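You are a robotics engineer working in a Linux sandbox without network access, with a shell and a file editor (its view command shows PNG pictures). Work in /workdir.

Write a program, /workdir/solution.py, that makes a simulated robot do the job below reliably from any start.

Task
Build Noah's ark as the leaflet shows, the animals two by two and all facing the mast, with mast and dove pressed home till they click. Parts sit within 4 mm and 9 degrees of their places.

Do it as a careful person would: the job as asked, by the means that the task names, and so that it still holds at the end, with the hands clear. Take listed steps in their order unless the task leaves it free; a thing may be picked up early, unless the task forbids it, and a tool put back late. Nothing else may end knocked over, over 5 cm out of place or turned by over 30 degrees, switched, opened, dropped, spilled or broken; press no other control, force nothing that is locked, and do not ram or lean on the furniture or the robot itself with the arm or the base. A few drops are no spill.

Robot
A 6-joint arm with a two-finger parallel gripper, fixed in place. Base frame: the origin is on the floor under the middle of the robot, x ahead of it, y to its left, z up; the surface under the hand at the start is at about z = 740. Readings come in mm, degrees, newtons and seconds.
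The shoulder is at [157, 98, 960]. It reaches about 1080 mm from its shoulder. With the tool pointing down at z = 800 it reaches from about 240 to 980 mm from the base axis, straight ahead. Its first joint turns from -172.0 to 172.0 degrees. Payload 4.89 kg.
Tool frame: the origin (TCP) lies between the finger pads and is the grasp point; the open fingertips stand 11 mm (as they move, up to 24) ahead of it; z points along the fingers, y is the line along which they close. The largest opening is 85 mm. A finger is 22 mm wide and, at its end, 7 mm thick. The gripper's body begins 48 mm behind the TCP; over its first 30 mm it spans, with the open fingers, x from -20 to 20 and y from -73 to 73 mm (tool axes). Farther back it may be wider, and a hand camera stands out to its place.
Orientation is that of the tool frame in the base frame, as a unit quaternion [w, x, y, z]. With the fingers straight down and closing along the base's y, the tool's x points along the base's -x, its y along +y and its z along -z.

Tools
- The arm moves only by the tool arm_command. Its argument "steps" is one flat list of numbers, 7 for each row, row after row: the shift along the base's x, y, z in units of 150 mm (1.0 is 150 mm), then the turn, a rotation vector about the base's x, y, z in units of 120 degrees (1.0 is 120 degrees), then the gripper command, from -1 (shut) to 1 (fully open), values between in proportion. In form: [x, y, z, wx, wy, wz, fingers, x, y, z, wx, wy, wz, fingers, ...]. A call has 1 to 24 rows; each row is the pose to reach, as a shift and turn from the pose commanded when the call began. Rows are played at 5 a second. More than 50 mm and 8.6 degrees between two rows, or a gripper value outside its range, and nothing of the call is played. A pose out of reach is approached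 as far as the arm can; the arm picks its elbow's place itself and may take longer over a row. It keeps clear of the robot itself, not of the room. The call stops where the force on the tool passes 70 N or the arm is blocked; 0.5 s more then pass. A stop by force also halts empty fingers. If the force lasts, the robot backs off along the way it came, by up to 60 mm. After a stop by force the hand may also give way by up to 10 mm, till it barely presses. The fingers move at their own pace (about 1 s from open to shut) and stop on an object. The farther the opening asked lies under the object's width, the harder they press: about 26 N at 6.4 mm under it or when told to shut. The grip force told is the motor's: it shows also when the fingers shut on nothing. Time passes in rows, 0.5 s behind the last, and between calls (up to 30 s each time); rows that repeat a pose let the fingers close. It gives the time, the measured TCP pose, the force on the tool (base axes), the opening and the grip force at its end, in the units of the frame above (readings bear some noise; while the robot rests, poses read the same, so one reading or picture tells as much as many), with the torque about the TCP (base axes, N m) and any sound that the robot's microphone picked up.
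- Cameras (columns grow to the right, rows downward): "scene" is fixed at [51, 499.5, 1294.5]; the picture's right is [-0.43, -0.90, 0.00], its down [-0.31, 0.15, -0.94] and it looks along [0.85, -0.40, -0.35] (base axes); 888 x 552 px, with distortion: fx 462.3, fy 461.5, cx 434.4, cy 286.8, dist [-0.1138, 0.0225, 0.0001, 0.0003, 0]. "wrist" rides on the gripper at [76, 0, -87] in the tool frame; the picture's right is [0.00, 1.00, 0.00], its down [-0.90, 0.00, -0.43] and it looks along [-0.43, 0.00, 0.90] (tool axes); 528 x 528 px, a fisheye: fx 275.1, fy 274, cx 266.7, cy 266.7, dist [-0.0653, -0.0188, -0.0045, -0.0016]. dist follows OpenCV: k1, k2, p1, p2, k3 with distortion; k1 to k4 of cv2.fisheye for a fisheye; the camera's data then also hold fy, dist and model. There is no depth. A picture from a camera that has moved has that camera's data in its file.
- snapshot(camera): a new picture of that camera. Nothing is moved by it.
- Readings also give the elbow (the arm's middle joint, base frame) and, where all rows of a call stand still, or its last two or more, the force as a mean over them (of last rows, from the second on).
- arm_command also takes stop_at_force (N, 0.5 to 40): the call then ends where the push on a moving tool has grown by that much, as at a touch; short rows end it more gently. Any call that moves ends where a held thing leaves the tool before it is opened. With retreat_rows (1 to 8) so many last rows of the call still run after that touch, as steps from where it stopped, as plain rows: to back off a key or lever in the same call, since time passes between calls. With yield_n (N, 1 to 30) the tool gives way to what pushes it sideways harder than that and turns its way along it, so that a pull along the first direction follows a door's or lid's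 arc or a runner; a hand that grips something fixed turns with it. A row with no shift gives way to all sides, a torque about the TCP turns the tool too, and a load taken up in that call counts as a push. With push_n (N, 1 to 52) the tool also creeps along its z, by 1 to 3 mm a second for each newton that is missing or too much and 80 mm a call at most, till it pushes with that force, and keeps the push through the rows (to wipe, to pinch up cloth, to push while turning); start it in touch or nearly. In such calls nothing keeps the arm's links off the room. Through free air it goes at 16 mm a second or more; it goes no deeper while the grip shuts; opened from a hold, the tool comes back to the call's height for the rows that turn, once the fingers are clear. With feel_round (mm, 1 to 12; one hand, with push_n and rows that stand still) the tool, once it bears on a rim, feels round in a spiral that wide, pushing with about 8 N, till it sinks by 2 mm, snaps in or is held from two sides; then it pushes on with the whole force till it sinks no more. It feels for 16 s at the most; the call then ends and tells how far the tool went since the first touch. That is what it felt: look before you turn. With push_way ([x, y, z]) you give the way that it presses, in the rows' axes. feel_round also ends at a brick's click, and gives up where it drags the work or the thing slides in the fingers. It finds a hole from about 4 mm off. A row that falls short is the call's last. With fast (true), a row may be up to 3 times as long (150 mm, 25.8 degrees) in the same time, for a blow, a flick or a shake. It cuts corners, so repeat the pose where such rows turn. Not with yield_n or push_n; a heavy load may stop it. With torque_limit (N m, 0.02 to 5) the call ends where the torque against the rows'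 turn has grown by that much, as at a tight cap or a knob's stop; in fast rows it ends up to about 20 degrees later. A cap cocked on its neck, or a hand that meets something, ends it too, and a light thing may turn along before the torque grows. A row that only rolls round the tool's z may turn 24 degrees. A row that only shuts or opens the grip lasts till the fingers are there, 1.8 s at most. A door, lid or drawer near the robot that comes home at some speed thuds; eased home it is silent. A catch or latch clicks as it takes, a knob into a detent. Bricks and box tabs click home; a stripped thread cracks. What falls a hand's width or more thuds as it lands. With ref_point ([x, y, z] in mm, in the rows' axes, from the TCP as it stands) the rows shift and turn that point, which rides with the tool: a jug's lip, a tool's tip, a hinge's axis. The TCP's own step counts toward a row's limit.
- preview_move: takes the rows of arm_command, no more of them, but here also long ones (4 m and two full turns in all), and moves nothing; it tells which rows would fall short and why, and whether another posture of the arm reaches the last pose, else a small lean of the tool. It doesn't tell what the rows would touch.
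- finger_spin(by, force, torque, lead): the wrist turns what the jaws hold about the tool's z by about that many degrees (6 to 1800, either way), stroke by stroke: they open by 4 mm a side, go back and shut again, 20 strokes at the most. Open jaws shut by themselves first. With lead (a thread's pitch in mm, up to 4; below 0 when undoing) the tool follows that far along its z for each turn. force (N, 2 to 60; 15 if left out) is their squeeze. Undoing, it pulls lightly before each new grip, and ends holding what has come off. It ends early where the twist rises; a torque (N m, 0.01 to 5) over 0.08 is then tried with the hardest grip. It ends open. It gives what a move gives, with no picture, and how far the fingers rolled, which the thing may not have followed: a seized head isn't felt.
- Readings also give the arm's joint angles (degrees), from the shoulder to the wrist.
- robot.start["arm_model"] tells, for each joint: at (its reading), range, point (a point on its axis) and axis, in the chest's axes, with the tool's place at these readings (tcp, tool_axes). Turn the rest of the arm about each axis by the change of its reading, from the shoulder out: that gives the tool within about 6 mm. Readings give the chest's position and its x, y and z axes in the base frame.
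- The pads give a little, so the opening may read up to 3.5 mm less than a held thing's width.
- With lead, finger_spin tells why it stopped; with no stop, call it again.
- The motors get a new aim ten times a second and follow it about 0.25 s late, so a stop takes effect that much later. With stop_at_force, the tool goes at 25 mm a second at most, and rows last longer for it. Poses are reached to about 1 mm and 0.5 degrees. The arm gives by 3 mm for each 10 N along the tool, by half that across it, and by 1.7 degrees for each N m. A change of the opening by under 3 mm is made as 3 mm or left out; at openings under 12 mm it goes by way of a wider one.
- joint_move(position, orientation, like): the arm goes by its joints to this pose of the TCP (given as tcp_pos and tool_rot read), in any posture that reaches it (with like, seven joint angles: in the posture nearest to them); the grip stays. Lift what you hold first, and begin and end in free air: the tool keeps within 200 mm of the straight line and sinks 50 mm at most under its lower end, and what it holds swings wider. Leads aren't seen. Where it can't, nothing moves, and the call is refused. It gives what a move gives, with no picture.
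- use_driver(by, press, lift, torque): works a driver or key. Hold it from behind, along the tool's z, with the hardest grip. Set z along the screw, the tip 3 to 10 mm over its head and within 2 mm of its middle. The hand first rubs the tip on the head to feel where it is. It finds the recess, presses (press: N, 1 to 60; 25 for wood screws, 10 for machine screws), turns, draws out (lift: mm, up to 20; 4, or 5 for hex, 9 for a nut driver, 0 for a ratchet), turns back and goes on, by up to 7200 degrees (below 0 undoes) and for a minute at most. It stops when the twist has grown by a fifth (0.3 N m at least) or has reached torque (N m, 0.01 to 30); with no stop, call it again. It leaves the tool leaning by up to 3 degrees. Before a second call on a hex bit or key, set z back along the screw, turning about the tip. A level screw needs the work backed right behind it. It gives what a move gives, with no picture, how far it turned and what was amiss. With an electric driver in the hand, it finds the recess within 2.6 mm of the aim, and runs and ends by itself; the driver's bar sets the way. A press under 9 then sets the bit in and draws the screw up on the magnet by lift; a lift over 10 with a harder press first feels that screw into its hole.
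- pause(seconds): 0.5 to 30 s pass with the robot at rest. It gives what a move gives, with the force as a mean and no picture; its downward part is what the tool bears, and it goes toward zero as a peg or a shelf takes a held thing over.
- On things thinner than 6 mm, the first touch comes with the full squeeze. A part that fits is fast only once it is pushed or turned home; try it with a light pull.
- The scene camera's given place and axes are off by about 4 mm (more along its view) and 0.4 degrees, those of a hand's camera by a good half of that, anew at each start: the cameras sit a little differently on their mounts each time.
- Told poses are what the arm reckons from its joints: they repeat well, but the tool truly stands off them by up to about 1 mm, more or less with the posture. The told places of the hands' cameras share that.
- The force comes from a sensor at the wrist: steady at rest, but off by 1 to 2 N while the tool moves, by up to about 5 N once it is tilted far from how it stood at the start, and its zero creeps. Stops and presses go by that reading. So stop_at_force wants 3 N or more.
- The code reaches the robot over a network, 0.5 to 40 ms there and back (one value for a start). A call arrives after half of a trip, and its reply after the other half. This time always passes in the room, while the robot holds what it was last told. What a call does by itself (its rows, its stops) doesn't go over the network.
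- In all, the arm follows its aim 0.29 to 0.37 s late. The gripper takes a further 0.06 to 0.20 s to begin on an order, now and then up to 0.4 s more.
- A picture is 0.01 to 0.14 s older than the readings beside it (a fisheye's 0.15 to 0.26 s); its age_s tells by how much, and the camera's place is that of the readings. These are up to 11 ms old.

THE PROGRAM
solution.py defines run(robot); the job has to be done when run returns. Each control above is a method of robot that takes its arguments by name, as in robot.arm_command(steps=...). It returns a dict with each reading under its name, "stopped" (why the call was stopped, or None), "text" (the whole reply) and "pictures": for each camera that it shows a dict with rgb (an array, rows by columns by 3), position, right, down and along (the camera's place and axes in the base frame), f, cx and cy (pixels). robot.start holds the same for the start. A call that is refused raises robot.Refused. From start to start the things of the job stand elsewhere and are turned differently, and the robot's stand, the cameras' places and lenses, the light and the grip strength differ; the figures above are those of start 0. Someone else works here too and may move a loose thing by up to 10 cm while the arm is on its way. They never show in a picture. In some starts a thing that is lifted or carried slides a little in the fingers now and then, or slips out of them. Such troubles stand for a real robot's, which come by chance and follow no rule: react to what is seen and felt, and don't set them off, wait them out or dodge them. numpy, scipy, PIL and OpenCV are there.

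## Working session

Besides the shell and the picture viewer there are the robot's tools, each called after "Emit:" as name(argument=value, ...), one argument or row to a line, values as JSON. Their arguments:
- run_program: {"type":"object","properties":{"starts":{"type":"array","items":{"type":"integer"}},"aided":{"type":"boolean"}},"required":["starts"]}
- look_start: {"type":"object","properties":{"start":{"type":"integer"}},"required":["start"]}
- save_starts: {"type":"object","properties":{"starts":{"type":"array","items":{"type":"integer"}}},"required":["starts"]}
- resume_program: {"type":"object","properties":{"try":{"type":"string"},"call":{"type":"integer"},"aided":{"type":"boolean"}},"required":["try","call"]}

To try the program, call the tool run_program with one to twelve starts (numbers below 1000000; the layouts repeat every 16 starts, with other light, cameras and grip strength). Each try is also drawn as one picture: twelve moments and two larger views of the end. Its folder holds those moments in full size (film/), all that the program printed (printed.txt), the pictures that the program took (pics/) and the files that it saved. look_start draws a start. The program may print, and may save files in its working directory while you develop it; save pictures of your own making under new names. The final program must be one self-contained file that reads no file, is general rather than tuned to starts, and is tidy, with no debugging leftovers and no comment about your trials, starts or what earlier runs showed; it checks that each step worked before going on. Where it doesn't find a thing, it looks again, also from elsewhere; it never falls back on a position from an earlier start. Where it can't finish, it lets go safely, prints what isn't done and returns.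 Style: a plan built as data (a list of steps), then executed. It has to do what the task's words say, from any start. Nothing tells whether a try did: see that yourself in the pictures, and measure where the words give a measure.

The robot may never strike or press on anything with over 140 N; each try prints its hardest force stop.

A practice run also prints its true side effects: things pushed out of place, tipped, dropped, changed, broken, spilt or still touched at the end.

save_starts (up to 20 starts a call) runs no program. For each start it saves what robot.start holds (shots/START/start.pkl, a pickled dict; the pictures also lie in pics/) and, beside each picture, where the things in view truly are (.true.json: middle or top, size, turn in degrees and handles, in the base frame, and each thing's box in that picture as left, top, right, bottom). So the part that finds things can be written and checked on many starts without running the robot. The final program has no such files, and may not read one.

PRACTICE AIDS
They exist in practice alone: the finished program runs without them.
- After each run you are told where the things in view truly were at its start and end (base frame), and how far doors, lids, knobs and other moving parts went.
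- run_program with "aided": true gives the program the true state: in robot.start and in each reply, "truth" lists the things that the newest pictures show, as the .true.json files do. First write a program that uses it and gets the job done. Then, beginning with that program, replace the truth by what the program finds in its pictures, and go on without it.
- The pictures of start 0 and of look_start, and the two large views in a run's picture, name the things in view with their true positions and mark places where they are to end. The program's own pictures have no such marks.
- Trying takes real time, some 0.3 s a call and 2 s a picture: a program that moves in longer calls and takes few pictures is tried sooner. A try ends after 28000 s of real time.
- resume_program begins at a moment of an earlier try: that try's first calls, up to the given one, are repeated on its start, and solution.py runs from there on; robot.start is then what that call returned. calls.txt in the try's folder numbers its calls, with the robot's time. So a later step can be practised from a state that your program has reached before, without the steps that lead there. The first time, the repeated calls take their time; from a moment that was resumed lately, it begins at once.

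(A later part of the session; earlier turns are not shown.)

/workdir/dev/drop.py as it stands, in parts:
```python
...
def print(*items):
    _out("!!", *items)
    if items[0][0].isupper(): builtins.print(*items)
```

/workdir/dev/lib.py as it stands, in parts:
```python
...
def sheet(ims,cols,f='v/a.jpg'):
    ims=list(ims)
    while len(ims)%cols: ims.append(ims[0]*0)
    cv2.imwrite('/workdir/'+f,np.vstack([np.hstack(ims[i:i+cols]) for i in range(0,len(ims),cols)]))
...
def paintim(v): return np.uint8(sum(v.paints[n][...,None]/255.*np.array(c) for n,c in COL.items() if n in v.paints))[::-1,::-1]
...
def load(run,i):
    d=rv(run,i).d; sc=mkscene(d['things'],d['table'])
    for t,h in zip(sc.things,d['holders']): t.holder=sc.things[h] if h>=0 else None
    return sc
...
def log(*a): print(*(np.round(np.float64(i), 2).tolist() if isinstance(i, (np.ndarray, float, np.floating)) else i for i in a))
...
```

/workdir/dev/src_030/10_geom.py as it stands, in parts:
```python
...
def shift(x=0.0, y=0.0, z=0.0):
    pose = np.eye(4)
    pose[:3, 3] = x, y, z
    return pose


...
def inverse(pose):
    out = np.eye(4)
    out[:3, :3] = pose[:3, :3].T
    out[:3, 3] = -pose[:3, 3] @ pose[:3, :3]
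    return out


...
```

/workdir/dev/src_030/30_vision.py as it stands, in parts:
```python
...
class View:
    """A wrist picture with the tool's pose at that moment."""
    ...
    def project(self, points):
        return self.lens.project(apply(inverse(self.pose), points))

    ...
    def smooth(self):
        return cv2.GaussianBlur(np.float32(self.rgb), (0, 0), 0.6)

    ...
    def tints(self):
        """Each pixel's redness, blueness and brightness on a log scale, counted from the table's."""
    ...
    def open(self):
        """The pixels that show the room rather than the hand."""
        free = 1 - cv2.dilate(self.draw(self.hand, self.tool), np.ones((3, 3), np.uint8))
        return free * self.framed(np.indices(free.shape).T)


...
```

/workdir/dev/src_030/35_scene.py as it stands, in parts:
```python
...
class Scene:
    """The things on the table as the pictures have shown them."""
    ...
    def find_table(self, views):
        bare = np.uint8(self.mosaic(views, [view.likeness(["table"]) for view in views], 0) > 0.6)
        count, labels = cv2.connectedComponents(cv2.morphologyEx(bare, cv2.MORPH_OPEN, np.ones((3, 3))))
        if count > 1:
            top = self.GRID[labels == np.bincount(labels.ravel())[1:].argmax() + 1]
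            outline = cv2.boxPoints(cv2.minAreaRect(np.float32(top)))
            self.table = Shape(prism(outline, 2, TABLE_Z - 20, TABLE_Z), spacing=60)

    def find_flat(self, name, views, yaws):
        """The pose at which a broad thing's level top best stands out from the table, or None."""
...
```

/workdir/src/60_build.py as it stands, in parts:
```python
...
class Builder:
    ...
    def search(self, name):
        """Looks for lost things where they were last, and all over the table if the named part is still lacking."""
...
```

```bash
cd /workdir && ls runs/032_start112/pics | head -40 && cat runs/032_start112/calls.txt | cut -c1-150 | head -50; ls src dev; grep -n "hull is not to be seen" -B45 -A30 solution.py
```

```text
000_scene.json
000_scene.png
000_wrist.json
000_wrist.png
003_wrist.json
003_wrist.png
007_wrist.json
007_wrist.png
011_wrist.json
011_wrist.png
014_wrist.json
014_wrist.png
018_wrist.json
018_wrist.png
022_wrist.json
022_wrist.png
025_wrist.json
025_wrist.png
029_wrist.json
029_wrist.png
033_wrist.json
033_wrist.png
036_wrist.json
036_wrist.png
040_wrist.json
040_wrist.png
044_wrist.json
044_wrist.png
1 3.1 s arm_command
2 4.2 s pause
3 4.2 s snapshot
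4 7.9 s arm_command
5 8.9 s pause
6 8.9 s snapshot
7 12.6 s arm_command
8 13.6 s pause
9 13.6 s snapshot
10 16.9 s arm_command
11 17.9 s pause
12 18.0 s snapshot
13 21.2 s arm_command
14 22.2 s pause
15 22.2 s snapshot
16 25.5 s arm_command
17 26.5 s pause
18 26.5 s snapshot
19 29.8 s arm_command
20 30.8 s pause
21 30.8 s snapshot
22 34.0 s arm_command
23 35.0 s pause
24 35.1 s snapshot
25 38.8 s arm_command
26 39.8 s pause
27 39.8 s snapshot
28 43.0 s arm_command
29 44.0 s pause
30 44.1 s snapshot
31 47.3 s arm_command
32 48.3 s pause
33 48.3 s snapshot
34 51.5 s arm_command
35 52.5 s pause
36 52.6 s snapshot
dev:
base.py
build.sh
cal0.pkl
chk.py
dolls.pkl
dr.py
drop.py
e1.py
e2.py
e3.py
e4.py
e5.py
e6.py
e7.py
ed.py
ends.py
ev.sh
explore2.py
explore3.py
eyes.pkl
final.py
final_030.py
learn.py
lib.py
move.py
r1.py
r2.py
rect.py
scene1.pkl
scene13.pkl
scene15.pkl
scene4.pkl
scene6.pkl
scene9.pkl
sh.sh
src_009
src_012
src_014
src_018
src_027
src_030
sv.py
t1.py
t10.py
t11.py
t12.py
t13.py
t14.py
t15.py
t16.py
t17.py
t18.py
t19.py
t2.py
t20.py
t21.py
t3.py
t30.py
t31.py
t32.py
t33.py
t34.py
t35.py
t36.py
t37.py
t38.py
t4.py
t5.py
t6.py
t7.py
t8.py
t9.py
tail.py
tints.pkl
x1.py
x2.py

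src:
00_head.py
10_geom.py
20_parts.py
30_vision.py
35_scene.py
40_arm.py
50_plan.py
60_build.py
1690-            goal = shift(*back * inward, up) @ pose
1691-            if self.arm.links.joints(goal) is not None and self.planner().clear([goal], hand_boxes(Arm.OPEN), [12]):
1692-                try:
1693-                    self.travel(goal, None if held else Arm.OPEN)
1694-                    return True
1695-                except Trouble:
1696-                    if self.held is not held:
1697-                        raise
1698-        return False
1699-
1700-    def views_from(self, poses):
1701-        return [self.look() for pose in poses if self.reach(pose)]
1702-
1703-    def views_round(self, point):
1704-        frame = shift(*point[:2], TABLE_Z) @ turn(z=bearing_of(point))
1705-        return self.views_from([frame @ hand_at(row[:3], *row[3:]) for row in AROUND])
1706-
1707-    def front(self):
1708-        """The hull's pose, turned so that its y points away from the robot."""
1709-        hull = self.hull.pose
1710-        return hull if hull[:2, 1] @ hull[:2, 3] > 0 else hull @ turn(z=180)
1711-
1712-    def stations(self, table):
1713-        return [self.front() @ hand_at(row[:3], *row[3:]) for row in table]
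1714-
1715-    # ---- finding things
1716-
1717-    def find_hull(self):
1718-        """Finds the hull and calibrates the camera on it; gives the views that this took."""
1719-        scene = self.scene
1720-        for bearings in FIRST_BEARINGS:
1721-            scene.things = []
1722-            views = self.views_from([turn(z=bearing) @ hand_at((560, 0, TABLE_Z + 360), 0) for bearing in bearings])
1723-            scene.find_table(views)
1724-            pose = scene.find_flat("hull", views, range(0, 180, 3)) if scene.table else None
1725-            if pose is None:
1726-                continue
1727-            self.hull = Thing("hull", pose)
1728-            scene.things.append(self.hull)
1729-            close = self.views_from(self.stations(CALIBRATION))
1730-            if len(close) > 2:
1731-                pose, _ = max((self.eye.calibrate(close, pose @ turn(z=spin)) for spin in (0, 180)), key=itemgetter(1))
1732-                self.hull.pose, share = self.eye.calibrate(close, pose)
1733-                if share > 0.75:
1734-                    return [self.eye.place(view) for view in views] + close
1735:        raise Trouble("the hull is not to be seen")
1736-
1737-    def survey(self):
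1738-        """Finds everything on the table."""
1739-        views = self.find_hull() + self.views_from(self.stations(SURVEY))
1740-        self.scene.find_table(views)
1741-        self.scene.find_boards(views, yaw_of(self.front()))
1742-        self.find_missing(views, False)
1743-
1744-    def missing(self):
1745-        known = Counter(thing.name for thing in self.scene.things)
1746-        return list((Counter(step.part for step in PLAN) - known).elements())
1747-
1748-    def find_missing(self, views, fallen):
1749-        for holder in STOWED:
1750-            self.scene.find_stowed(holder, self.missing(), views)
1751-        seats = [Thing(step.part, shift(z=height) @ step.seats(self.hull.pose)[0])
1752-                 for step in PLAN if step not in self.done for height in np.arange(0, step.depth, 18)]
1753-        seats += [part for thing in self.scene.things for part in thing.berths()]
1754-        self.scene.find_parts(self.missing(), views, fallen, seats if fallen else ())
1755-
1756-    def search(self, name):
1757-        """Looks for lost things where they were last, and all over the table if the named part is still lacking."""
1758-        views = []
1759-        for point in islice(self.lost_at, 5):
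1760-            if self.missing() or not views:
1761-                views += self.views_round(point)
1762-                for holder in [thing for thing in self.scene.things if thing.berths() and thing.covers(point, 100)]:
1763-                    if not self.refit(holder, self.scene.best_views(views, holder.middle), enough=0.6):
1764-                        self.lose(holder)
1765-                self.find_missing(views, True)
```

View /workdir/runs/032_start112/film.png

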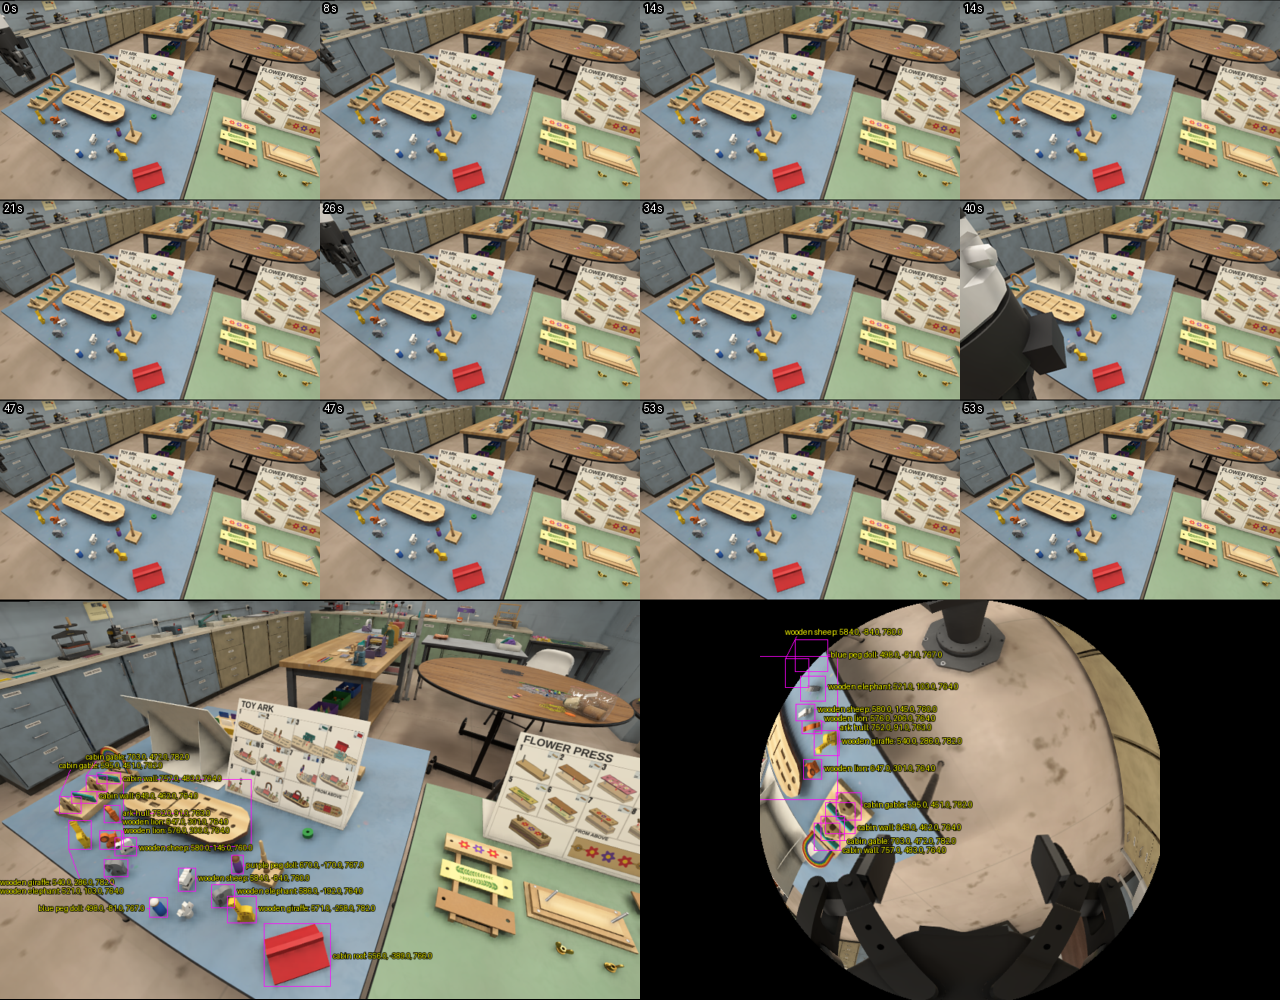

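```bash
cd /workdir && cat dev/lib.py | head -70; grep -n "FIRST_BEARINGS" solution.py; grep -n "def find_table" -A60 solution.py; grep -n "def find_flat" -A50 solution.py
```

```text
import pickle,sys,time,glob
for f in sorted(glob.glob('/workdir/src/*.py')): exec(compile(open(f).read(),f,'exec'))
np.set_printoptions(precision=2,suppress=True,linewidth=170)
def mkview(p):
    t=shift(*p['tcp']); t[:3,:3]=Rotation.from_quat(p['rot'],scalar_first=True).as_matrix(); return View(p,t,p.get('gap',85))
def overlay(v,items,centre=None,half=60,k=4,others=()):
    c=(v.project(apply(items[0][1],shape_of(items[0][0]).middle)) if centre is None else np.array(centre)).astype(int).clip(half,528-half)
    im=cv2.resize(v.rgb[c[1]-half:c[1]+half,c[0]-half:c[0]+half,::-1],None,fx=k,fy=k,interpolation=cv2.INTER_CUBIC)
    for n,p in items:
        at,px,nn,o=seen_edges(v,shape_of(n),p,others)
        for q,oo in zip(px,o): cv2.circle(im,tuple(((q-c+half+.5)*k).astype(int)),1,(0,0,255) if oo else (255,0,255),-1)
    return im[::-1,::-1].copy()
def sheet(ims,cols,f='v/a.jpg'):
    ims=list(ims)
    while len(ims)%cols: ims.append(ims[0]*0)
    cv2.imwrite('/workdir/'+f,np.vstack([np.hstack(ims[i:i+cols]) for i in range(0,len(ims),cols)]))
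TN={'ark hull':'hull','cabin gable':'gable','cabin wall':'wall','cabin roof':'roof','blue peg doll':'blue doll','purple peg doll':'purple doll'}
def truepose(t):
    n=TN.get(t['name'],t['name'].split()[-1]); return n,shift(*t['centre'][:2],t['foot_top_z'][0])@turn(z=t['yaw'])@shift(-shape_of(n).middle[0])
def sub(f,a,b):
    f='/workdir/src/'+f; s=open(f).read(); assert s.count(a)==1,(f,a,s.count(a)); open(f,'w').write(s.replace(a,b))
COL=dict(table=(200,160,120),pale=(255,255,255),wood=(90,160,210),floor=(150,150,200),orange=(0,100,255),yellow=(0,255,255),blue=(255,0,0),purple=(200,0,150),red=(0,0,255),teal=(160,160,0),green=(0,160,0),black=(40,40,40)); COL['lit wood']=(130,200,240)
def paintim(v): return np.uint8(sum(v.paints[n][...,None]/255.*np.array(c) for n,c in COL.items() if n in v.paints))[::-1,::-1]
def rv(run,i):
    d=pickle.load(open(f'/workdir/runs/{run}/v{i:03d}.pkl','rb')); v=View.__new__(View); v.lens=Lens.__new__(Lens); v.lens.__dict__.update(d['lens'])
    for k in ('rgb','told','reading','tool','pose','gap'): setattr(v,k,d[k])
    v.hand=hand_shape(round(v.gap)); v.d=d; return v
def loadscene(s):
    th,tc=pickle.load(open(f'/workdir/dev/scene{s}.pkl','rb')); return mkscene(th,tc)
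def mkscene(th,tc):
    sc=Scene(); sc.things=[Thing(n,p) for n,p in th]; sc.table=Shape(prism(cv2.convexHull(np.float32(tc[:,:2]))[:,0],2,720,740),spacing=60); return sc
K=Kinematics(pickle.load(open('/workdir/shots/0/start.pkl','rb')))
def load(run,i):
    d=rv(run,i).d; sc=mkscene(d['things'],d['table'])
    for t,h in zip(sc.things,d['holders']): t.holder=sc.things[h] if h>=0 else None
    return sc
def plan_map(sc,pts=(),f='v/a.jpg',ret=False):
    im=np.full((800,1000,3),255,np.uint8); P=lambda p:np.int32(np.c_[500-p[:,1]*.6,800-p[:,0]*.6])
    cv2.polylines(im,[cv2.convexHull(P(sc.table.corners))],True,(0,0,0))
    for t in sc.things:
        c=P(apply(t.pose,t.shape.corners)); cv2.polylines(im,[cv2.convexHull(c)],True,(255,0,0)); cv2.putText(im,t.name[:4],tuple(c.mean(0).astype(int).tolist()),0,.35,(0,0,0))
    for p in pts: cv2.circle(im,tuple(P(np.array([p]))[0].tolist()),4,(0,0,255),-1)
    if ret: return im
    cv2.imwrite('/workdir/'+f,im)
def log(*a): print(*(np.round(np.float64(i), 2).tolist() if isinstance(i, (np.ndarray, float, np.floating)) else i for i in a))
def mk(run,i):
    b=Builder.__new__(Builder); b.scene=load(run,i); b.hull=b.scene.named('hull')[0]; b.lost_at=[]; b.held=None
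    b.done={}
    for st in PLAN:
        for t in b.scene.named(st.part):
            if t.holder is b.hull and np.linalg.norm((inverse(b.hull.pose)@t.pose)[:3,3]-st.at)<6: b.done[st]=t
    return b
def full(run,i,names=None,size=440):
    v=rv(run,i); sc=load(run,i); im=v.rgb[:,:,::-1].copy()
    for t in sc.things:
        if names is None or t.name in names:
            m=v.draw(t.shape,t.pose); cs,_=cv2.findContours(m,cv2.RETR_EXTERNAL,cv2.CHAIN_APPROX_NONE); cv2.drawContours(im,cs,-1,(0,0,255),1)
    return cv2.resize(im[::-1,::-1],(size,size),interpolation=cv2.INTER_AREA)
1591:FIRST_BEARINGS = ((-25, 20, 65), (75, 40, 5, -30, -65), (-45, -10, 25, 60))
1720:        for bearings in FIRST_BEARINGS:
770:    def find_table(self, views):
771-        bare = np.uint8(self.mosaic(views, [view.likeness(["table"]) for view in views], 0) > 0.6)
772-        count, labels = cv2.connectedComponents(cv2.morphologyEx(bare, cv2.MORPH_OPEN, np.ones((3, 3))))
773-        if count > 1:
774-            top = self.GRID[labels == np.bincount(labels.ravel())[1:].argmax() + 1]
775-            outline = cv2.boxPoints(cv2.minAreaRect(np.float32(top)))
776-            self.table = Shape(prism(outline, 2, TABLE_Z - 20, TABLE_Z), spacing=60)
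777-
778-    def find_flat(self, name, views, yaws):
779-        """The pose at which a broad thing's level top best stands out from the table, or None."""
780-        shape = shape_of(name)
781-        height = 0 if name == "board" else shape.high[2]
782-        outline = rectangle(0, 15, 420, 30) if name == "board" else shape.corners[:, :2]
783-        seen = self.mosaic(views, [view.likeness(COATS[name]) - view.likeness(["table"]) for view in views], height)
784-        seen *= self.cells(self.table.corners)
785-        for thing in self.things if name != "hull" else ():
786-            seen *= 1 - self.cells(apply(thing.pose, thing.shape.corners))
787-        best, found, half = 0.42, None, int(np.linalg.norm(outline, axis=1).max() / self.CELL) + 7
788-        for yaw in yaws:
789-            inside = np.zeros((2 * half + 1,) * 2, np.float32)
790-            corners = (outline @ turn(z=yaw)[:2, :2].T) / self.CELL + half
791-            cv2.fillConvexPoly(inside, cv2.convexHull(np.int32(corners * 16)), 1, shift=4)
792-            border = cv2.dilate(inside, np.ones((9, 9))) - cv2.dilate(inside, np.ones((3, 3)))
793-            if name == "board":
794-                border *= (np.indices(inside.shape).T - half) @ turn(z=yaw)[:2, 1] < 5
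795-            within, without = (cv2.filter2D(seen, -1, mask / mask.sum()) for mask in (inside, border))
796-            score = np.sqrt(within.clip(0) * (-without).clip(0))
797-            _, top, _, (column, row) = cv2.minMaxLoc(score)
798-            if top > best:
799-                best, found = top, shift(*self.GRID[row, column], TABLE_Z) @ turn(z=yaw)
800-        return found
801-
802-    def evidence(self, view, coat):
803-        """Per pixel: 1 where a coat shows that no known thing explains, -1 where the ground shows."""
804-        table = view.draw(self.table, np.eye(4))
805-        layers = {paint: view.likeness([paint]) * (table if paint in ("pale", *WOOD) else 1) for paint in coat}
806-        for thing in self.things:
807-            board = thing.name == "board"
808-            for paint in coat:
809-                if paint in COATS[thing.name] + WOOD * board or thing.name in ROUND:
810-                    layers[paint] *= 1 - cv2.dilate(view.draw(thing.shape, thing.pose), None, iterations=1 + 7 * board)
811-        like = sum(layers.values()) + (self.litter(view) if coat == WOOD else 0)
812-        return cv2.morphologyEx(like, cv2.MORPH_OPEN, np.ones((3, 3))) - view.ground(coat)
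813-
814-    def litter(self, view):
815-        """The patches of the hull and the rack with edges that nothing known explains: wood on wood shows only so."""
816-        bare = np.zeros_like(view.open)
817-        for thing in self.named("hull") + self.named("rack"):
818-            for loop, value in [(thing.shape.faces[0], 1)] + [(hole, 0) for hole in thing.shape.marks]:
819-                cv2.fillPoly(bare, [np.int32(view.project(apply(thing.pose, subdivided(loop))).round())], value)
820-        for thing in self.things:
821-            if thing.name in GRIPS:
822-                bare &= 1 - view.draw(thing.shape, thing.pose)
823-        edges = cv2.Canny(np.uint8(view.smooth), 50, 100) & cv2.erode(bare & view.open, np.ones((7, 7)))
824-        return cv2.morphologyEx(edges, cv2.MORPH_CLOSE, cv2.getStructuringElement(cv2.MORPH_ELLIPSE, (35, 35)))
825-
826-    def peaks(self, views, images, heights, where):
827-        """Points among the given cells at which most views show the evidence."""
828-        seen = np.array([cv2.GaussianBlur(self.mosaic(views, images, height), (0, 0), 0.7) for height in heights])
829-        seen *= where
830-        while seen.max() > 0.12:
778:    def find_flat(self, name, views, yaws):
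779-        """The pose at which a broad thing's level top best stands out from the table, or None."""
780-        shape = shape_of(name)
781-        height = 0 if name == "board" else shape.high[2]
782-        outline = rectangle(0, 15, 420, 30) if name == "board" else shape.corners[:, :2]
783-        seen = self.mosaic(views, [view.likeness(COATS[name]) - view.likeness(["table"]) for view in views], height)
784-        seen *= self.cells(self.table.corners)
785-        for thing in self.things if name != "hull" else ():
786-            seen *= 1 - self.cells(apply(thing.pose, thing.shape.corners))
787-        best, found, half = 0.42, None, int(np.linalg.norm(outline, axis=1).max() / self.CELL) + 7
788-        for yaw in yaws:
789-            inside = np.zeros((2 * half + 1,) * 2, np.float32)
790-            corners = (outline @ turn(z=yaw)[:2, :2].T) / self.CELL + half
791-            cv2.fillConvexPoly(inside, cv2.convexHull(np.int32(corners * 16)), 1, shift=4)
792-            border = cv2.dilate(inside, np.ones((9, 9))) - cv2.dilate(inside, np.ones((3, 3)))
793-            if name == "board":
794-                border *= (np.indices(inside.shape).T - half) @ turn(z=yaw)[:2, 1] < 5
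795-            within, without = (cv2.filter2D(seen, -1, mask / mask.sum()) for mask in (inside, border))
796-            score = np.sqrt(within.clip(0) * (-without).clip(0))
797-            _, top, _, (column, row) = cv2.minMaxLoc(score)
798-            if top > best:
799-                best, found = top, shift(*self.GRID[row, column], TABLE_Z) @ turn(z=yaw)
800-        return found
801-
802-    def evidence(self, view, coat):
803-        """Per pixel: 1 where a coat shows that no known thing explains, -1 where the ground shows."""
804-        table = view.draw(self.table, np.eye(4))
805-        layers = {paint: view.likeness([paint]) * (table if paint in ("pale", *WOOD) else 1) for paint in coat}
806-        for thing in self.things:
807-            board = thing.name == "board"
808-            for paint in coat:
809-                if paint in COATS[thing.name] + WOOD * board or thing.name in ROUND:
810-                    layers[paint] *= 1 - cv2.dilate(view.draw(thing.shape, thing.pose), None, iterations=1 + 7 * board)
811-        like = sum(layers.values()) + (self.litter(view) if coat == WOOD else 0)
812-        return cv2.morphologyEx(like, cv2.MORPH_OPEN, np.ones((3, 3))) - view.ground(coat)
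813-
814-    def litter(self, view):
815-        """The patches of the hull and the rack with edges that nothing known explains: wood on wood shows only so."""
816-        bare = np.zeros_like(view.open)
817-        for thing in self.named("hull") + self.named("rack"):
818-            for loop, value in [(thing.shape.faces[0], 1)] + [(hole, 0) for hole in thing.shape.marks]:
819-                cv2.fillPoly(bare, [np.int32(view.project(apply(thing.pose, subdivided(loop))).round())], value)
820-        for thing in self.things:
821-            if thing.name in GRIPS:
822-                bare &= 1 - view.draw(thing.shape, thing.pose)
823-        edges = cv2.Canny(np.uint8(view.smooth), 50, 100) & cv2.erode(bare & view.open, np.ones((7, 7)))
824-        return cv2.morphologyEx(edges, cv2.MORPH_CLOSE, cv2.getStructuringElement(cv2.MORPH_ELLIPSE, (35, 35)))
825-
826-    def peaks(self, views, images, heights, where):
827-        """Points among the given cells at which most views show the evidence."""
828-        seen = np.array([cv2.GaussianBlur(self.mosaic(views, images, height), (0, 0), 0.7) for height in heights])
```

```bash
cd /workdir && cat src/30_vision.py
```

```text
# ---------------------------------------------------------------- seeing

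# A paint is a mean and a spread of redness, blueness and brightness, as View.tints gives them.
PAINTS = {"table": ((0, 0, -0.1), (0.03, 0.025, 0.35)),
          "pale": ((0.13, -0.1, -0.1), (0.03, 0.028, 0.45)),
          "wood": ((0.28, -0.39, -0.1), (0.06, 0.07, 0.45)),
          "lit wood": ((0.1, -0.28, 0.2), (0.06, 0.055, 0.12)),
          "floor": ((0.235, -0.21, -0.05), (0.03, 0.025, 0.3)),
          "orange": ((0.69, -0.68, -0.45), (0.1, 0.12, 0.35)),
          "yellow": ((0.3, -1.15, -0.3), (0.06, 0.22, 0.3)),
          "blue": ((-0.37, 0.42, -0.75), (0.09, 0.1, 0.3)),
          "purple": ((0.46, 0.54, -0.75), (0.1, 0.12, 0.3)),
          "red": ((1.15, -0.07, -0.45), (0.18, 0.06, 0.3)),
          "teal": ((-0.58, -0.18, -0.5), (0.15, 0.05, 0.35)),
          "green": ((-0.55, -0.63, -0.45), (0.1, 0.09, 0.3)),
          "black": ((0.18, -0.14, -1.7), (0.08, 0.08, 0.35))}
WOOD, STRIPES = ("wood", "lit wood"), ("red", "orange", "yellow", "green", "blue", "purple")
COATS = {"hull": WOOD, "rack": WOOD, "stand": WOOD, "gable": WOOD, "mast": WOOD, "board": ("pale", "floor"),
         "elephant": ("pale",), "sheep": ("pale",), "dove": ("pale",), "lion": ("orange",), "giraffe": ("yellow",),
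         "blue doll": ("blue",), "purple doll": ("purple",), "wall": ("teal",), "roof": ("red",), "ring": ("green",),
         "rainbow": STRIPES + WOOD}


def sample(image, pixels, interpolation=cv2.INTER_LINEAR):
    pixels = np.float32(pixels)
    return cv2.remap(image, pixels[..., 0], pixels[..., 1], interpolation)


class View:
    """A wrist picture with the tool's pose at that moment."""

    def __init__(self, picture, reading, gap):
        self.rgb, self.lens, self.gap = np.asarray(picture["rgb"]), Lens(picture), gap
        self.told = shift(*picture["position"])
        axes = np.array([picture["right"], picture["down"], picture["along"]])
        self.told[:3, :3] = Rotation.from_matrix(axes.T).as_matrix()
        self.reading, self.tool, self.pose = reading, reading, self.told
        self.hand = hand_shape(round(gap))

    def project(self, points):
        return self.lens.project(apply(inverse(self.pose), points))

    def framed(self, pixels):
        return np.linalg.norm(pixels - self.lens.centre, axis=-1) < 0.46 * len(self.rgb)

    @cached_property
    def smooth(self):
        return cv2.GaussianBlur(np.float32(self.rgb), (0, 0), 0.6)

    @cached_property
    def tints(self):
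        """Each pixel's redness, blueness and brightness on a log scale, counted from the table's."""
        red, green, blue = np.log(self.smooth + 12).transpose(2, 0, 1)
        tints = np.dstack([red - green, blue - green, np.log(self.smooth.mean(2) + 12)])
        some = tints[::3, ::3].reshape(-1, 3)
        table = np.float32([-0.15, 0.1, 5.1])
        for width in (0.13, 0.08, 0.05):
            near = (np.linalg.norm(some[:, :2] - table[:2], axis=1) < width) & (some[:, 2] > 4.4)
            table = np.median(some[near], axis=0) if near.sum() > 20 else table
        return tints - table

    @cached_property
    def paints(self):
        """For each paint, how likely each pixel shows it (0 to 255)."""
        tints, odds = self.tints, {}
        for name, (mean, spread) in PAINTS.items():
            far = (tints - np.float32(mean)) ** 2 @ np.float32(spread) ** -2
            odds[name] = float(np.prod(spread)) ** -0.5 / (1 + far / 7) ** 5
        odds["pale"] += np.float32(300) * ((self.smooth[..., 0] > 240) & (self.smooth[..., 2] > 228))
        total = sum(odds.values()) + 0.02
        return {name: np.uint8(255 * odd / total) for name, odd in odds.items()}

    def likeness(self, paints):
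        return sum(np.float32(self.paints[paint]) for paint in paints) / 255

    def ground(self, coat):
        """How likely each pixel shows the table or a wooden top rather than a thing of this coat."""
        return self.likeness(["table"]) + ("wood" not in coat) * 0.3 * self.likeness(WOOD)

    def in_sight(self, points, solids):
        """Which points none of some solids hides."""
        keep = np.ones(len(points), bool)
        for solid, place in solids:
            back = inverse(place)
            keep[keep] = ~solid.hides(apply(back, self.pose[:3, 3]), apply(back, points[keep]))
        return keep

    def draw(self, shape, pose, corner=(0, 0), size=None):
        """A shape's silhouette in a window of the picture."""
        mask = np.zeros(self.rgb.shape[:2] if size is None else (size[1], size[0]), np.uint8)
        pixels = np.int32((self.project(apply(pose, shape.rims)) - corner) * 16)
        sight = apply(inverse(pose), self.pose[:3, 3]) - shape.rims[shape.rim_starts[:-1]]
        for face in np.flatnonzero((sight * shape.normals).sum(1) > 0):
            cv2.fillPoly(mask, [pixels[shape.rim_starts[face]:shape.rim_starts[face + 1]]], 1, shift=4)
        return mask

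    @cached_property
    def open(self):
        """The pixels that show the room rather than the hand."""
        free = 1 - cv2.dilate(self.draw(self.hand, self.tool), np.ones((3, 3), np.uint8))
        return free * self.framed(np.indices(free.shape).T)


def seen_edges(view, shape, pose, others=()):
    """The shape's edge points that nothing hides, with their pixels, outward normals and which are outline."""
    eye = view.pose[:3, 3]
    at, way, outline = shape.edges_from(apply(inverse(pose), eye))
    points = apply(pose, at)
    pixels = view.project(points)
    keep = view.framed(pixels) & view.in_sight(points, [(shape, pose), (view.hand, view.tool), *others])
    along = view.project(apply(pose, at + 0.1 * way)) - pixels
    keep &= np.linalg.norm(along, axis=1) * np.linalg.norm(points - eye, axis=1) > 0.03 * view.lens.focal[0]
    return at[keep], pixels[keep], unit(along[keep])[:, ::-1] * [-1, 1], outline[keep]


class Match:
    """Where a view shows a shape's edges, searched within some pixels of where a pose puts them."""

    def __init__(self, view, shape, pose, reach, paints=(), others=()):
        at, pixels, normals, outline = seen_edges(view, shape, pose, others)
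        self.view, self.at, self.normals, self.outline = view, at, normals, outline
        self.pixels, self.weights = pixels, np.zeros(len(at))
        if not len(at):
            return
        steps = np.arange(-reach - 2, reach + 2.1, 0.5)
        lines = pixels[:, None] + normals[:, None] * steps[:, None]
        beside = normals[:, None, ::-1] * [-0.8, 0.8]
        colours = sum(sample(view.smooth, lines + beside * side, cv2.INTER_CUBIC) for side in (-1, 0, 1)).clip(1) / 3
        slope = np.linalg.norm(colours[:, 4:-2] - colours[:, 2:-4], axis=2)
        steps, height = steps[4:-4], slope[:, 1:-1]
        merit = ((height >= slope[:, 2:]) & (height > slope[:, :-2]) & (height > 5)) * np.sqrt(height)
        merit = merit * np.exp(-(steps / reach) ** 2)
        if paints:
            like = sample(view.likeness(paints), lines)
            merit[outline] *= (0.4 + (like[:, :-8] - like[:, 8:]).clip(-0.2))[outline]
        i, j = np.arange(len(at)), merit.argmax(1)
        before, peak, after = slope[i, j], slope[i, j + 1], slope[i, j + 2]
        found = steps[j] + (0.25 * (before - after) / (before - 2 * peak + after - 1e-6)).clip(-0.5, 0.5)
        # Edges between two colours are drawn more sharply than edges between light and shade.
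        coloured = (np.linalg.norm(unit(colours[i, j]) - unit(colours[i, j + 8]), axis=1) / 0.06 - 0.5).clip(0, 1)
        self.pixels = pixels + normals * found[:, None] + np.outer(1 - coloured, [0.15, 0.4])
        self.weights = (merit[i, j] > 0) * (0.35 + 0.65 * coloured)
        inner, outer = colours[i, j].sum(1), colours[i, j + 8].sum(1)
        self.glare = (inner - outer) / (inner + outer)

    def errors(self, pose, swell, camera=None):
        """How far each edge lies off, in pixels; the swell allows for outlines and bright sides that look larger."""
        relative = inverse(self.view.pose if camera is None else camera) @ pose
        gaps = self.view.lens.project(apply(relative, self.at)) - self.pixels
        return (gaps * self.normals).sum(1) + swell[0] * self.outline + swell[1] * self.glare


def agreement(matches, pose, swell):
    """The share of the edges that lie where a pose puts them."""
    return float(np.concatenate([(abs(m.errors(pose, swell)) < 1) & (m.weights > 0) for m in matches]).mean())


def solve(errors, values, spread, tolerance):
    """Least squares that discounts outliers and keeps each value within about its spread of zero."""
    stiffness = (0.8 / np.maximum(spread, 1e-4)) ** 2
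    for _ in range(3):
        error = errors(values)
        slopes = np.array([(errors(values + step) - error) / 1e-3 for step in np.eye(len(values)) * 1e-3])
        weighted = slopes / (1 + (error / tolerance) ** 2)
        curvature = weighted @ slopes.T + np.diag(stiffness)
        values = values - np.linalg.solve(curvature, weighted @ error + stiffness * values)
    return values


def fit(name, pose, views, freedom, others=(), reaches=(5, 3, 2), frame=None):
    """The pose that best explains the edges, and the share of the edges that it explains.

    Freedom tells how far it may shift and turn in a frame, by default the base's axes at the thing's middle.
    """
    frame = shift(*apply(pose, shape_of(name).middle)) if frame is None else frame
    relative, values = inverse(frame) @ pose, np.zeros(8)
    for reach in reaches:
        matches = [Match(view, shape_of(name), pose, reach, COATS[name], others) for view in views]
        matches = [match for match in matches if match.weights.any()]
        if not matches:
            return pose, 0.0

        def errors(v):
            trial = frame @ nudge(v[:6]) @ relative
            return np.concatenate([match.errors(trial, v[6:]) * match.weights for match in matches])

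        values = solve(errors, values, np.r_[freedom, 0.3, 1], reach / 5)
        pose = frame @ nudge(values[:6]) @ relative
    return pose, agreement(matches, pose, values[6:])


def fit_surely(name, pose, views, freedom, others=()):
    """As fit, with a wider search after a poor result."""
    first = fit(name, pose, views, freedom, others, (6, 3, 2))
    if first[1] > 0.75:
        return first
    second = fit(name, pose, views, np.multiply(freedom, 2), others, (14, 10, 8, 6, 4, 3, 2))
    return second if second[1] > first[1] + 0.06 else first


def eyes(view, doll):
    """How clearly a view shows a doll's two eyes, and the turn about its axis at which they are."""
    angles, heights = np.meshgrid(np.radians(np.arange(360)), np.arange(42, 45.6, 0.5))
    outward = np.dstack([np.cos(angles), np.sin(angles), 0 * angles])
    points = apply(doll, 9.5 * outward + heights[..., None] * [0, 0, 1])
    light = sample(view.tints[..., 2], view.project(points), cv2.INTER_CUBIC)
    facing = (outward @ doll[:3, :3].T * unit(view.pose[:3, 3] - points)).sum(2) > 0.2
    dark = (np.minimum(np.roll(light, 12, 1), np.roll(light, -12, 1)) - light).clip(0) * facing
    pair = np.sqrt(np.roll(dark, 20, 1) * np.roll(dark, -20, 1)).max(0)
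    return float(pair.max()), float(pair.argmax())


class Eye:
    """The wrist camera, and how it truly sits on the tool."""

    def __init__(self):
        self.told_mount = self.mount = self.offset = None

    def place(self, view):
        if self.mount is not None:
            view.tool = shift(*-self.offset) @ view.told @ inverse(self.told_mount)
            view.tool[:3, 3] += 0.35 * (view.reading[:3, 3] - view.tool[:3, 3])
            view.pose = view.tool @ self.mount
        return view

    def calibrate(self, views, hull):
        """Fits the camera's mount and the hull's pose to views from several sides; gives what fit gives."""
        system = np.concatenate([np.c_[view.reading[:3, :3], np.eye(3)] for view in views] + [0.1 * np.eye(6)[3:]])
        gaps = np.concatenate([view.told[:3, 3] - view.reading[:3, 3] for view in views] + [np.zeros(3)])
        arm, self.offset = np.linalg.lstsq(system, gaps, rcond=None)[0].reshape(2, 3)
        self.told_mount = self.mount = shift(*arm)
        turns = Rotation.from_matrix([(inverse(view.reading) @ view.told)[:3, :3] for view in views])
        self.told_mount[:3, :3] = turns.mean().as_matrix()
        values = np.zeros(14)
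        for reach in (14, 10, 6, 3, 2, 2):
            matches = [Match(self.place(view), shape_of("hull"), hull @ nudge(values[6:12]), reach, COATS["hull"])
                       for view in views]

            def errors(v):
                mount, pose = self.told_mount @ nudge(v[:6]), hull @ nudge(v[6:12])
                return np.concatenate([m.errors(pose, v[12:], m.view.tool @ mount) * m.weights for m in matches])

            values = solve(errors, values, [3, 3, 5, 1, 1, 1, 20, 20, 0, 0.1, 0.1, 5, 0.3, 1], reach / 5)
            self.mount = self.told_mount @ nudge(values[:6])
        for view in views:
            self.place(view)
        hull = hull @ nudge(values[6:12])
        return hull, agreement(matches, hull, values[12:])
```

```bash
cd /workdir && cat runs/032_start112/pics/003_wrist.json; echo; sed -n '/^class Lens/,/^class /p' solution.py | head -30; grep -n "def mosaic" -B22 -A16 solution.py; cat dev/ends.py
```

```text
{"position": [439.0, -205.0, 1186.8], "right": [0.4257, 0.9048, -0.0003], "down": [0.8173, -0.3844, 0.4291], "along": [0.3881, -0.1829, -0.9032], "f": 275.1, "cx": 266.7, "cy": 266.7, "fy": 274.0, "dist": [-0.0653, -0.0188, -0.0045, -0.0016], "model": "fisheye", "age_s": 0.192}
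class Lens:
    """Projection between a camera's own axes and its pixels."""

    def __init__(self, picture):
        self.focal = np.array([picture["f"], picture.get("fy", picture["f"])], float)
        self.centre = np.array([picture["cx"], picture["cy"]], float)
        self.dist = np.array(picture.get("dist", np.zeros(5)), float)
        self.fisheye = picture.get("model") == "fisheye"

    def project(self, points):
        flat, depth, k = points[..., :2], points[..., 2], self.dist
        radius = np.linalg.norm(flat, axis=-1) + 1e-9
        angle = np.arctan2(radius, depth)
        if self.fisheye:
            s = angle ** 2
            reach = angle * (1 + s * (k[0] + s * (k[1] + s * (k[2] + s * k[3]))))
        else:
            s = np.tan(angle) ** 2
            reach = np.tan(angle) * (1 + s * (k[0] + s * (k[1] + s * k[4])))
        reach = np.where(angle > 1.2, 3.0, reach)
        return flat * (reach / radius)[..., None] * self.focal + self.centre


# ---------------------------------------------------------------- shapes

def oval(x, y, half_width, half_height=None, count=24):
    angles = np.arange(count) * 2 * np.pi / count
    return np.c_[x + half_width * np.cos(angles), y + (half_height or half_width) * np.sin(angles)]


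732-    CORNER = np.array([-100.0, -1100.0])
733-    GRID = np.indices((300, 460)).T * CELL + CORNER
734-    SLIDING = (9, 9, 0.05, 0, 0, 9)
735-    TUMBLED = (6, 6, 4, 9, 9, 12)
736-    LEVELS = (8, 25, DECK + 8, DECK + 25, DECK + 55)  # the heights at which a fallen part is looked for
737-
738-    def __init__(self):
739-        self.things, self.table = [], None
740-
741-    def named(self, name):
742-        return [thing for thing in self.things if thing.name == name]
743-
744-    def solids(self, *without):
745-        return [(thing.shape, thing.pose) for thing in self.things if thing not in without and thing.name != "board"]
746-
747-    def move(self, thing, pose):
748-        """Moves a thing together with all that it holds."""
749-        change, thing.pose = pose @ inverse(thing.pose), pose
750-        for other in self.things:
751-            if other.holder is thing:
752-                self.move(other, change @ other.pose)
753-
754:    def mosaic(self, views, images, height):
755-        """The mean of the images as seen on a level plane, from above."""
756-        points = np.dstack([self.GRID, np.full(self.GRID.shape[:2], TABLE_Z + height)])
757-        total, weight = np.zeros(self.GRID.shape[:2]), 0.02
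758-        for view, image in zip(views, images):
759-            pixels = view.project(points)
760-            share = sample(view.open, pixels) * (250 / np.linalg.norm(points - view.pose[:3, 3], axis=2)) ** 2
761-            total, weight = total + sample(image, pixels) * share, weight + share
762-        return np.float32(total / weight)
763-
764-    def cells(self, points):
765-        """The cells under the convex hull of some points."""
766-        mask = np.zeros(self.GRID.shape[:2], np.uint8)
767-        outline = cv2.convexHull(np.int32((points[:, :2] - self.CORNER) / self.CELL * 16))
768-        return cv2.fillConvexPoly(mask, outline, 1, shift=4)
769-
770-    def find_table(self, views):
import cv2,glob,sys,numpy as np
ims=[]
for d in sorted(glob.glob(f'/workdir/runs/{sys.argv[1]}_*')):
    fs=sorted(glob.glob(d+'/pics/*_wrist.png'),key=lambda f:int(f.split('/')[-1].split('_')[0]))
    im=cv2.imread(fs[-2])[::-1,::-1][110:370,24:504].copy(); cv2.putText(im,d.split('start')[-1],(5,250),0,.7,(255,255,255),2); ims.append(im)
while len(ims)%3: ims.append(ims[0]*0)
cv2.imwrite('/workdir/v/a.jpg',np.vstack([np.hstack(ims[i:i+3]) for i in range(0,len(ims),3)]))
```

```bash
cd /workdir && cat >> dev/lib.py <<'E'
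import json
def pv(f):
    """View from a saved picture (path without extension)."""
    p=json.load(open(f+'.json')); p['rgb']=cv2.imread(f+'.png')[:,:,::-1].copy()
    v=View(p,np.eye(4),85)
    m=shift(76,0,-87); m[:3,:3]=Rotation.from_matrix(np.array([[0,1,0],[-.9032,0,-.4291],[-.4291,0,.9032]]).T).as_matrix()
    v.reading=v.tool=v.told@inverse(m); return v
def pvs(run): return [f[:-4] for f in sorted(glob.glob(f'/workdir/runs/{run}/pics/*_wrist.png'),key=lambda f:int(f.split('/')[-1].split('_')[0]))]
E
cat > dev/t40.py <<'E'
exec(open('/workdir/dev/lib.py').read())
vs=[pv(f) for f in pvs('032_start112')[1:]]
ims=[]
for i in (0,1,5,9):
    v=vs[i]; ims+= [cv2.resize(v.rgb[::-1,::-1,::-1],(380,380)),cv2.resize(paintim(v),(380,380))]
    red, green, blue = np.log(v.smooth + 12).transpose(2, 0, 1)
    t=np.dstack([red - green, blue - green, np.log(v.smooth.mean(2) + 12)])
    print(i,(t-v.tints)[100,100])
    for nm,P in (('hull',(752,91,786)),('hull',(752,20,786)),('hull',(752,170,786)),('table',(660,60,740)),('table',(750,-150,740))):
        q=v.project(np.array(P,float)).astype(int)
        if 0<=q.min() and q.max()<528: print('  ',nm,v.smooth[q[1],q[0]],v.tints[q[1],q[0]])
sheet(ims,4)
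for g in (vs[:3],vs[3:8],vs[8:]):
    sc=Scene(); sc.find_table(g); print(sc.table and sc.table.corners[:4,:2].round().tolist()); print(sc.table and sc.find_flat('hull',g,range(0,180,3)))
E
timeout 200 python dev/t40.py
```

```text
0 [-0.19  0.04  5.2 ]
   hull [192.34 239.58 216.28] [-0.02 -0.13  0.23]
   hull [194.39 244.82 223.37] [-0.03 -0.12  0.25]
   hull [188.06 227.04 198.05] [ 0.01 -0.17  0.18]
   table [103.56 166.26 217.54] [-0.25  0.22 -0.04]
   table [ 97.95 159.39 206.76] [-0.26  0.21 -0.08]
1 [-0.19  0.03  5.11]
   hull [177.01 220.46 204.72] [-0.02 -0.1   0.25]
   hull [175.4  221.72 206.43] [-0.03 -0.1   0.26]
   hull [173.3  214.53 191.54] [-0.01 -0.14  0.22]
   table [ 91.79 145.07 189.98] [-0.23  0.22 -0.07]
   table [167.44 204.6  178.79] [-0.   -0.16  0.17]
5 [-0.19  0.04  5.15]
   hull [182.24 228.64 208.92] [-0.03 -0.12  0.23]
   hull [183.74 233.43 215.56] [-0.04 -0.11  0.25]
   hull [180.82 222.09 197.79] [-0.01 -0.14  0.2 ]
   table [ 99.54 156.68 202.48] [-0.23  0.21 -0.05]
   table [ 99.28 153.11 194.99] [-0.21  0.19 -0.07]
9 [-0.19  0.04  5.22]
   hull [192.54 237.92 214.07] [-0.01 -0.14  0.21]
   hull [200.44 248.21 229.1 ] [-0.01 -0.11  0.25]
   hull [187.88 229.62 203.37] [-0.   -0.15  0.17]
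   table [ 94.5  153.47 199.8 ] [-0.25  0.21 -0.13]
   table [102.67 163.14 212.51] [-0.24  0.21 -0.07]
[[-436.0, -931.0], [-436.0, -931.0], [-78.0, 1238.0], [-78.0, 1238.0]]
flat hull 0.42
None
[[-757.0, -857.0], [-757.0, -857.0], [48.0, 1321.0], [48.0, 1321.0]]
flat hull 0.42
None
[[-100.0, -1100.0], [-100.0, -1100.0], [-100.0, 1195.0], [-100.0, 1195.0]]
flat hull 0.42
None
```

View /workdir/v/a.jpg

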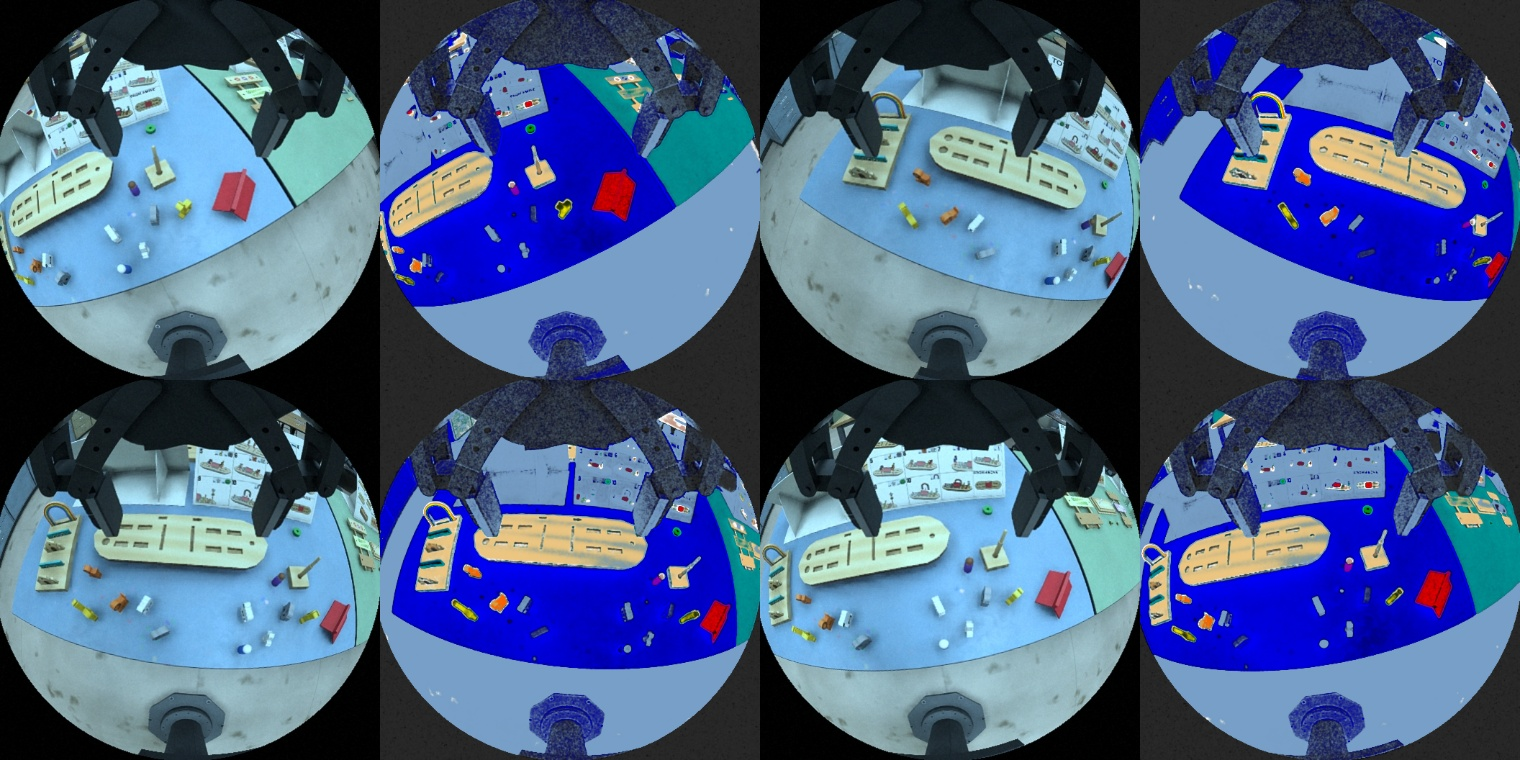

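```bash
cd /workdir && cat > dev/t41.py <<'E'
exec(open('/workdir/dev/lib.py').read())
import os,re
seen={}
for d in sorted(glob.glob('/workdir/runs/0[12]*_start*')+glob.glob('/workdir/runs/03*_start*')):
    s=int(re.search(r'start(\d+)',d).group(1)); fs=pvs(os.path.basename(d))
    if len(fs)>6: seen[s]=(os.path.basename(d),fs)
rows=[]
for s,(d,fs) in sorted(seen.items()):
    v=pv(fs[2]); red, green, blue = np.log(v.smooth + 12).transpose(2, 0, 1)
    t=np.dstack([red - green, blue - green, np.log(v.smooth.mean(2) + 12)])
    rows.append([s,*(t-v.tints)[100,100],*np.median(v.rgb[470:510,230:300].reshape(-1,3),0), (v.rgb.max(2)>252).mean()])
rows=np.array(rows); pickle.dump(seen,open('/workdir/dev/seen.pkl','wb'))
print(len(rows))
for k,n in ((1,'r'),(2,'b'),(3,'v')):
    o=rows[rows[:,k].argsort()]; print(n,np.percentile(rows[:,k],[5,25,50,75,95])); print(o[:4]); print(o[-4:])
E
timeout 300 python dev/t41.py
```

```text
99
r [-0.18 -0.14 -0.12 -0.1  -0.07]
[[ 35.    -0.2    0.1    5.13  24.    26.    24.     0.  ]
 [ 51.    -0.19   0.13   5.19  27.    28.    27.     0.  ]
 [ 20.    -0.19   0.15   5.33  28.    29.    28.     0.11]
 [112.    -0.19   0.03   5.11  13.    20.    24.     0.  ]]
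[[33.   -0.07  0.02  5.15 26.   22.   17.    0.03]
 [43.   -0.07  0.02  5.1  24.   20.   16.    0.01]
 [94.   -0.06  0.01  5.2  30.   24.   19.    0.05]
 [39.   -0.06  0.01  5.35 42.   36.   30.    0.15]]
b [0.02 0.05 0.07 0.09 0.13]
[[94.   -0.06  0.01  5.2  30.   24.   19.    0.05]
 [29.   -0.08  0.01  5.23 36.   32.   25.    0.03]
 [39.   -0.06  0.01  5.35 42.   36.   30.    0.15]
 [21.   -0.1   0.01  5.26 28.   25.   20.    0.05]]
[[ 36.    -0.18   0.13   5.16  25.    25.    25.     0.  ]
 [114.    -0.16   0.14   5.07  20.    19.    19.     0.  ]
 [ 26.    -0.18   0.14   5.06  19.    18.    18.     0.  ]
 [ 20.    -0.19   0.15   5.33  28.    29.    28.     0.11]]
v [5.05 5.11 5.17 5.22 5.33]
[[100.    -0.1    0.08   4.88  18.    16.    14.     0.  ]
 [ 72.    -0.13   0.1    4.94  17.    15.    13.     0.  ]
 [ 97.    -0.14   0.09   5.01  17.    15.    14.     0.  ]
 [ 44.    -0.11   0.03   5.02  23.    20.    16.     0.  ]]
[[ 39.    -0.06   0.01   5.35  42.    36.    30.     0.15]
 [108.    -0.08   0.05   5.36  41.    36.    31.     0.12]
 [ 50.    -0.14   0.07   5.37  36.    34.    31.     0.07]
 [ 53.    -0.14   0.08   5.37  36.    34.    31.     0.06]]
```

Emit:
save_starts(
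  starts=[1000,1001,1002,1003,1004,1005,1006,1007,1008,1009,1010,1011,1012,1013,1014,1015,1016,1017,1018,1019],
)

```text
shots/1000: start.pkl, pics/000_scene.true.json, pics/000_wrist.true.json
shots/1001: start.pkl, pics/000_scene.true.json, pics/000_wrist.true.json
shots/1002: start.pkl, pics/000_scene.true.json, pics/000_wrist.true.json
shots/1003: start.pkl, pics/000_scene.true.json, pics/000_wrist.true.json
shots/1004: start.pkl, pics/000_scene.true.json, pics/000_wrist.true.json
shots/1005: start.pkl, pics/000_scene.true.json, pics/000_wrist.true.json
shots/1006: start.pkl, pics/000_scene.true.json, pics/000_wrist.true.json
shots/1007: start.pkl, pics/000_scene.true.json, pics/000_wrist.true.json
shots/1008: start.pkl, pics/000_scene.true.json, pics/000_wrist.true.json
shots/1009: start.pkl, pics/000_scene.true.json, pics/000_wrist.true.json
shots/1010: start.pkl, pics/000_scene.true.json, pics/000_wrist.true.json
shots/1011: start.pkl, pics/000_scene.true.json, pics/000_wrist.true.json
shots/1012: start.pkl, pics/000_scene.true.json, pics/000_wrist.true.json
shots/1013: start.pkl, pics/000_scene.true.json, pics/000_wrist.true.json
shots/1014: start.pkl, pics/000_scene.true.json, pics/000_wrist.true.json
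shots/1015: start.pkl, pics/000_scene.true.json, pics/000_wrist.true.json
shots/1016: start.pkl, pics/000_scene.true.json, pics/000_wrist.true.json
shots/1017: start.pkl, pics/000_scene.true.json, pics/000_wrist.true.json
shots/1018: start.pkl, pics/000_scene.true.json, pics/000_wrist.true.json
shots/1019: start.pkl, pics/000_scene.true.json, pics/000_wrist.true.json
```

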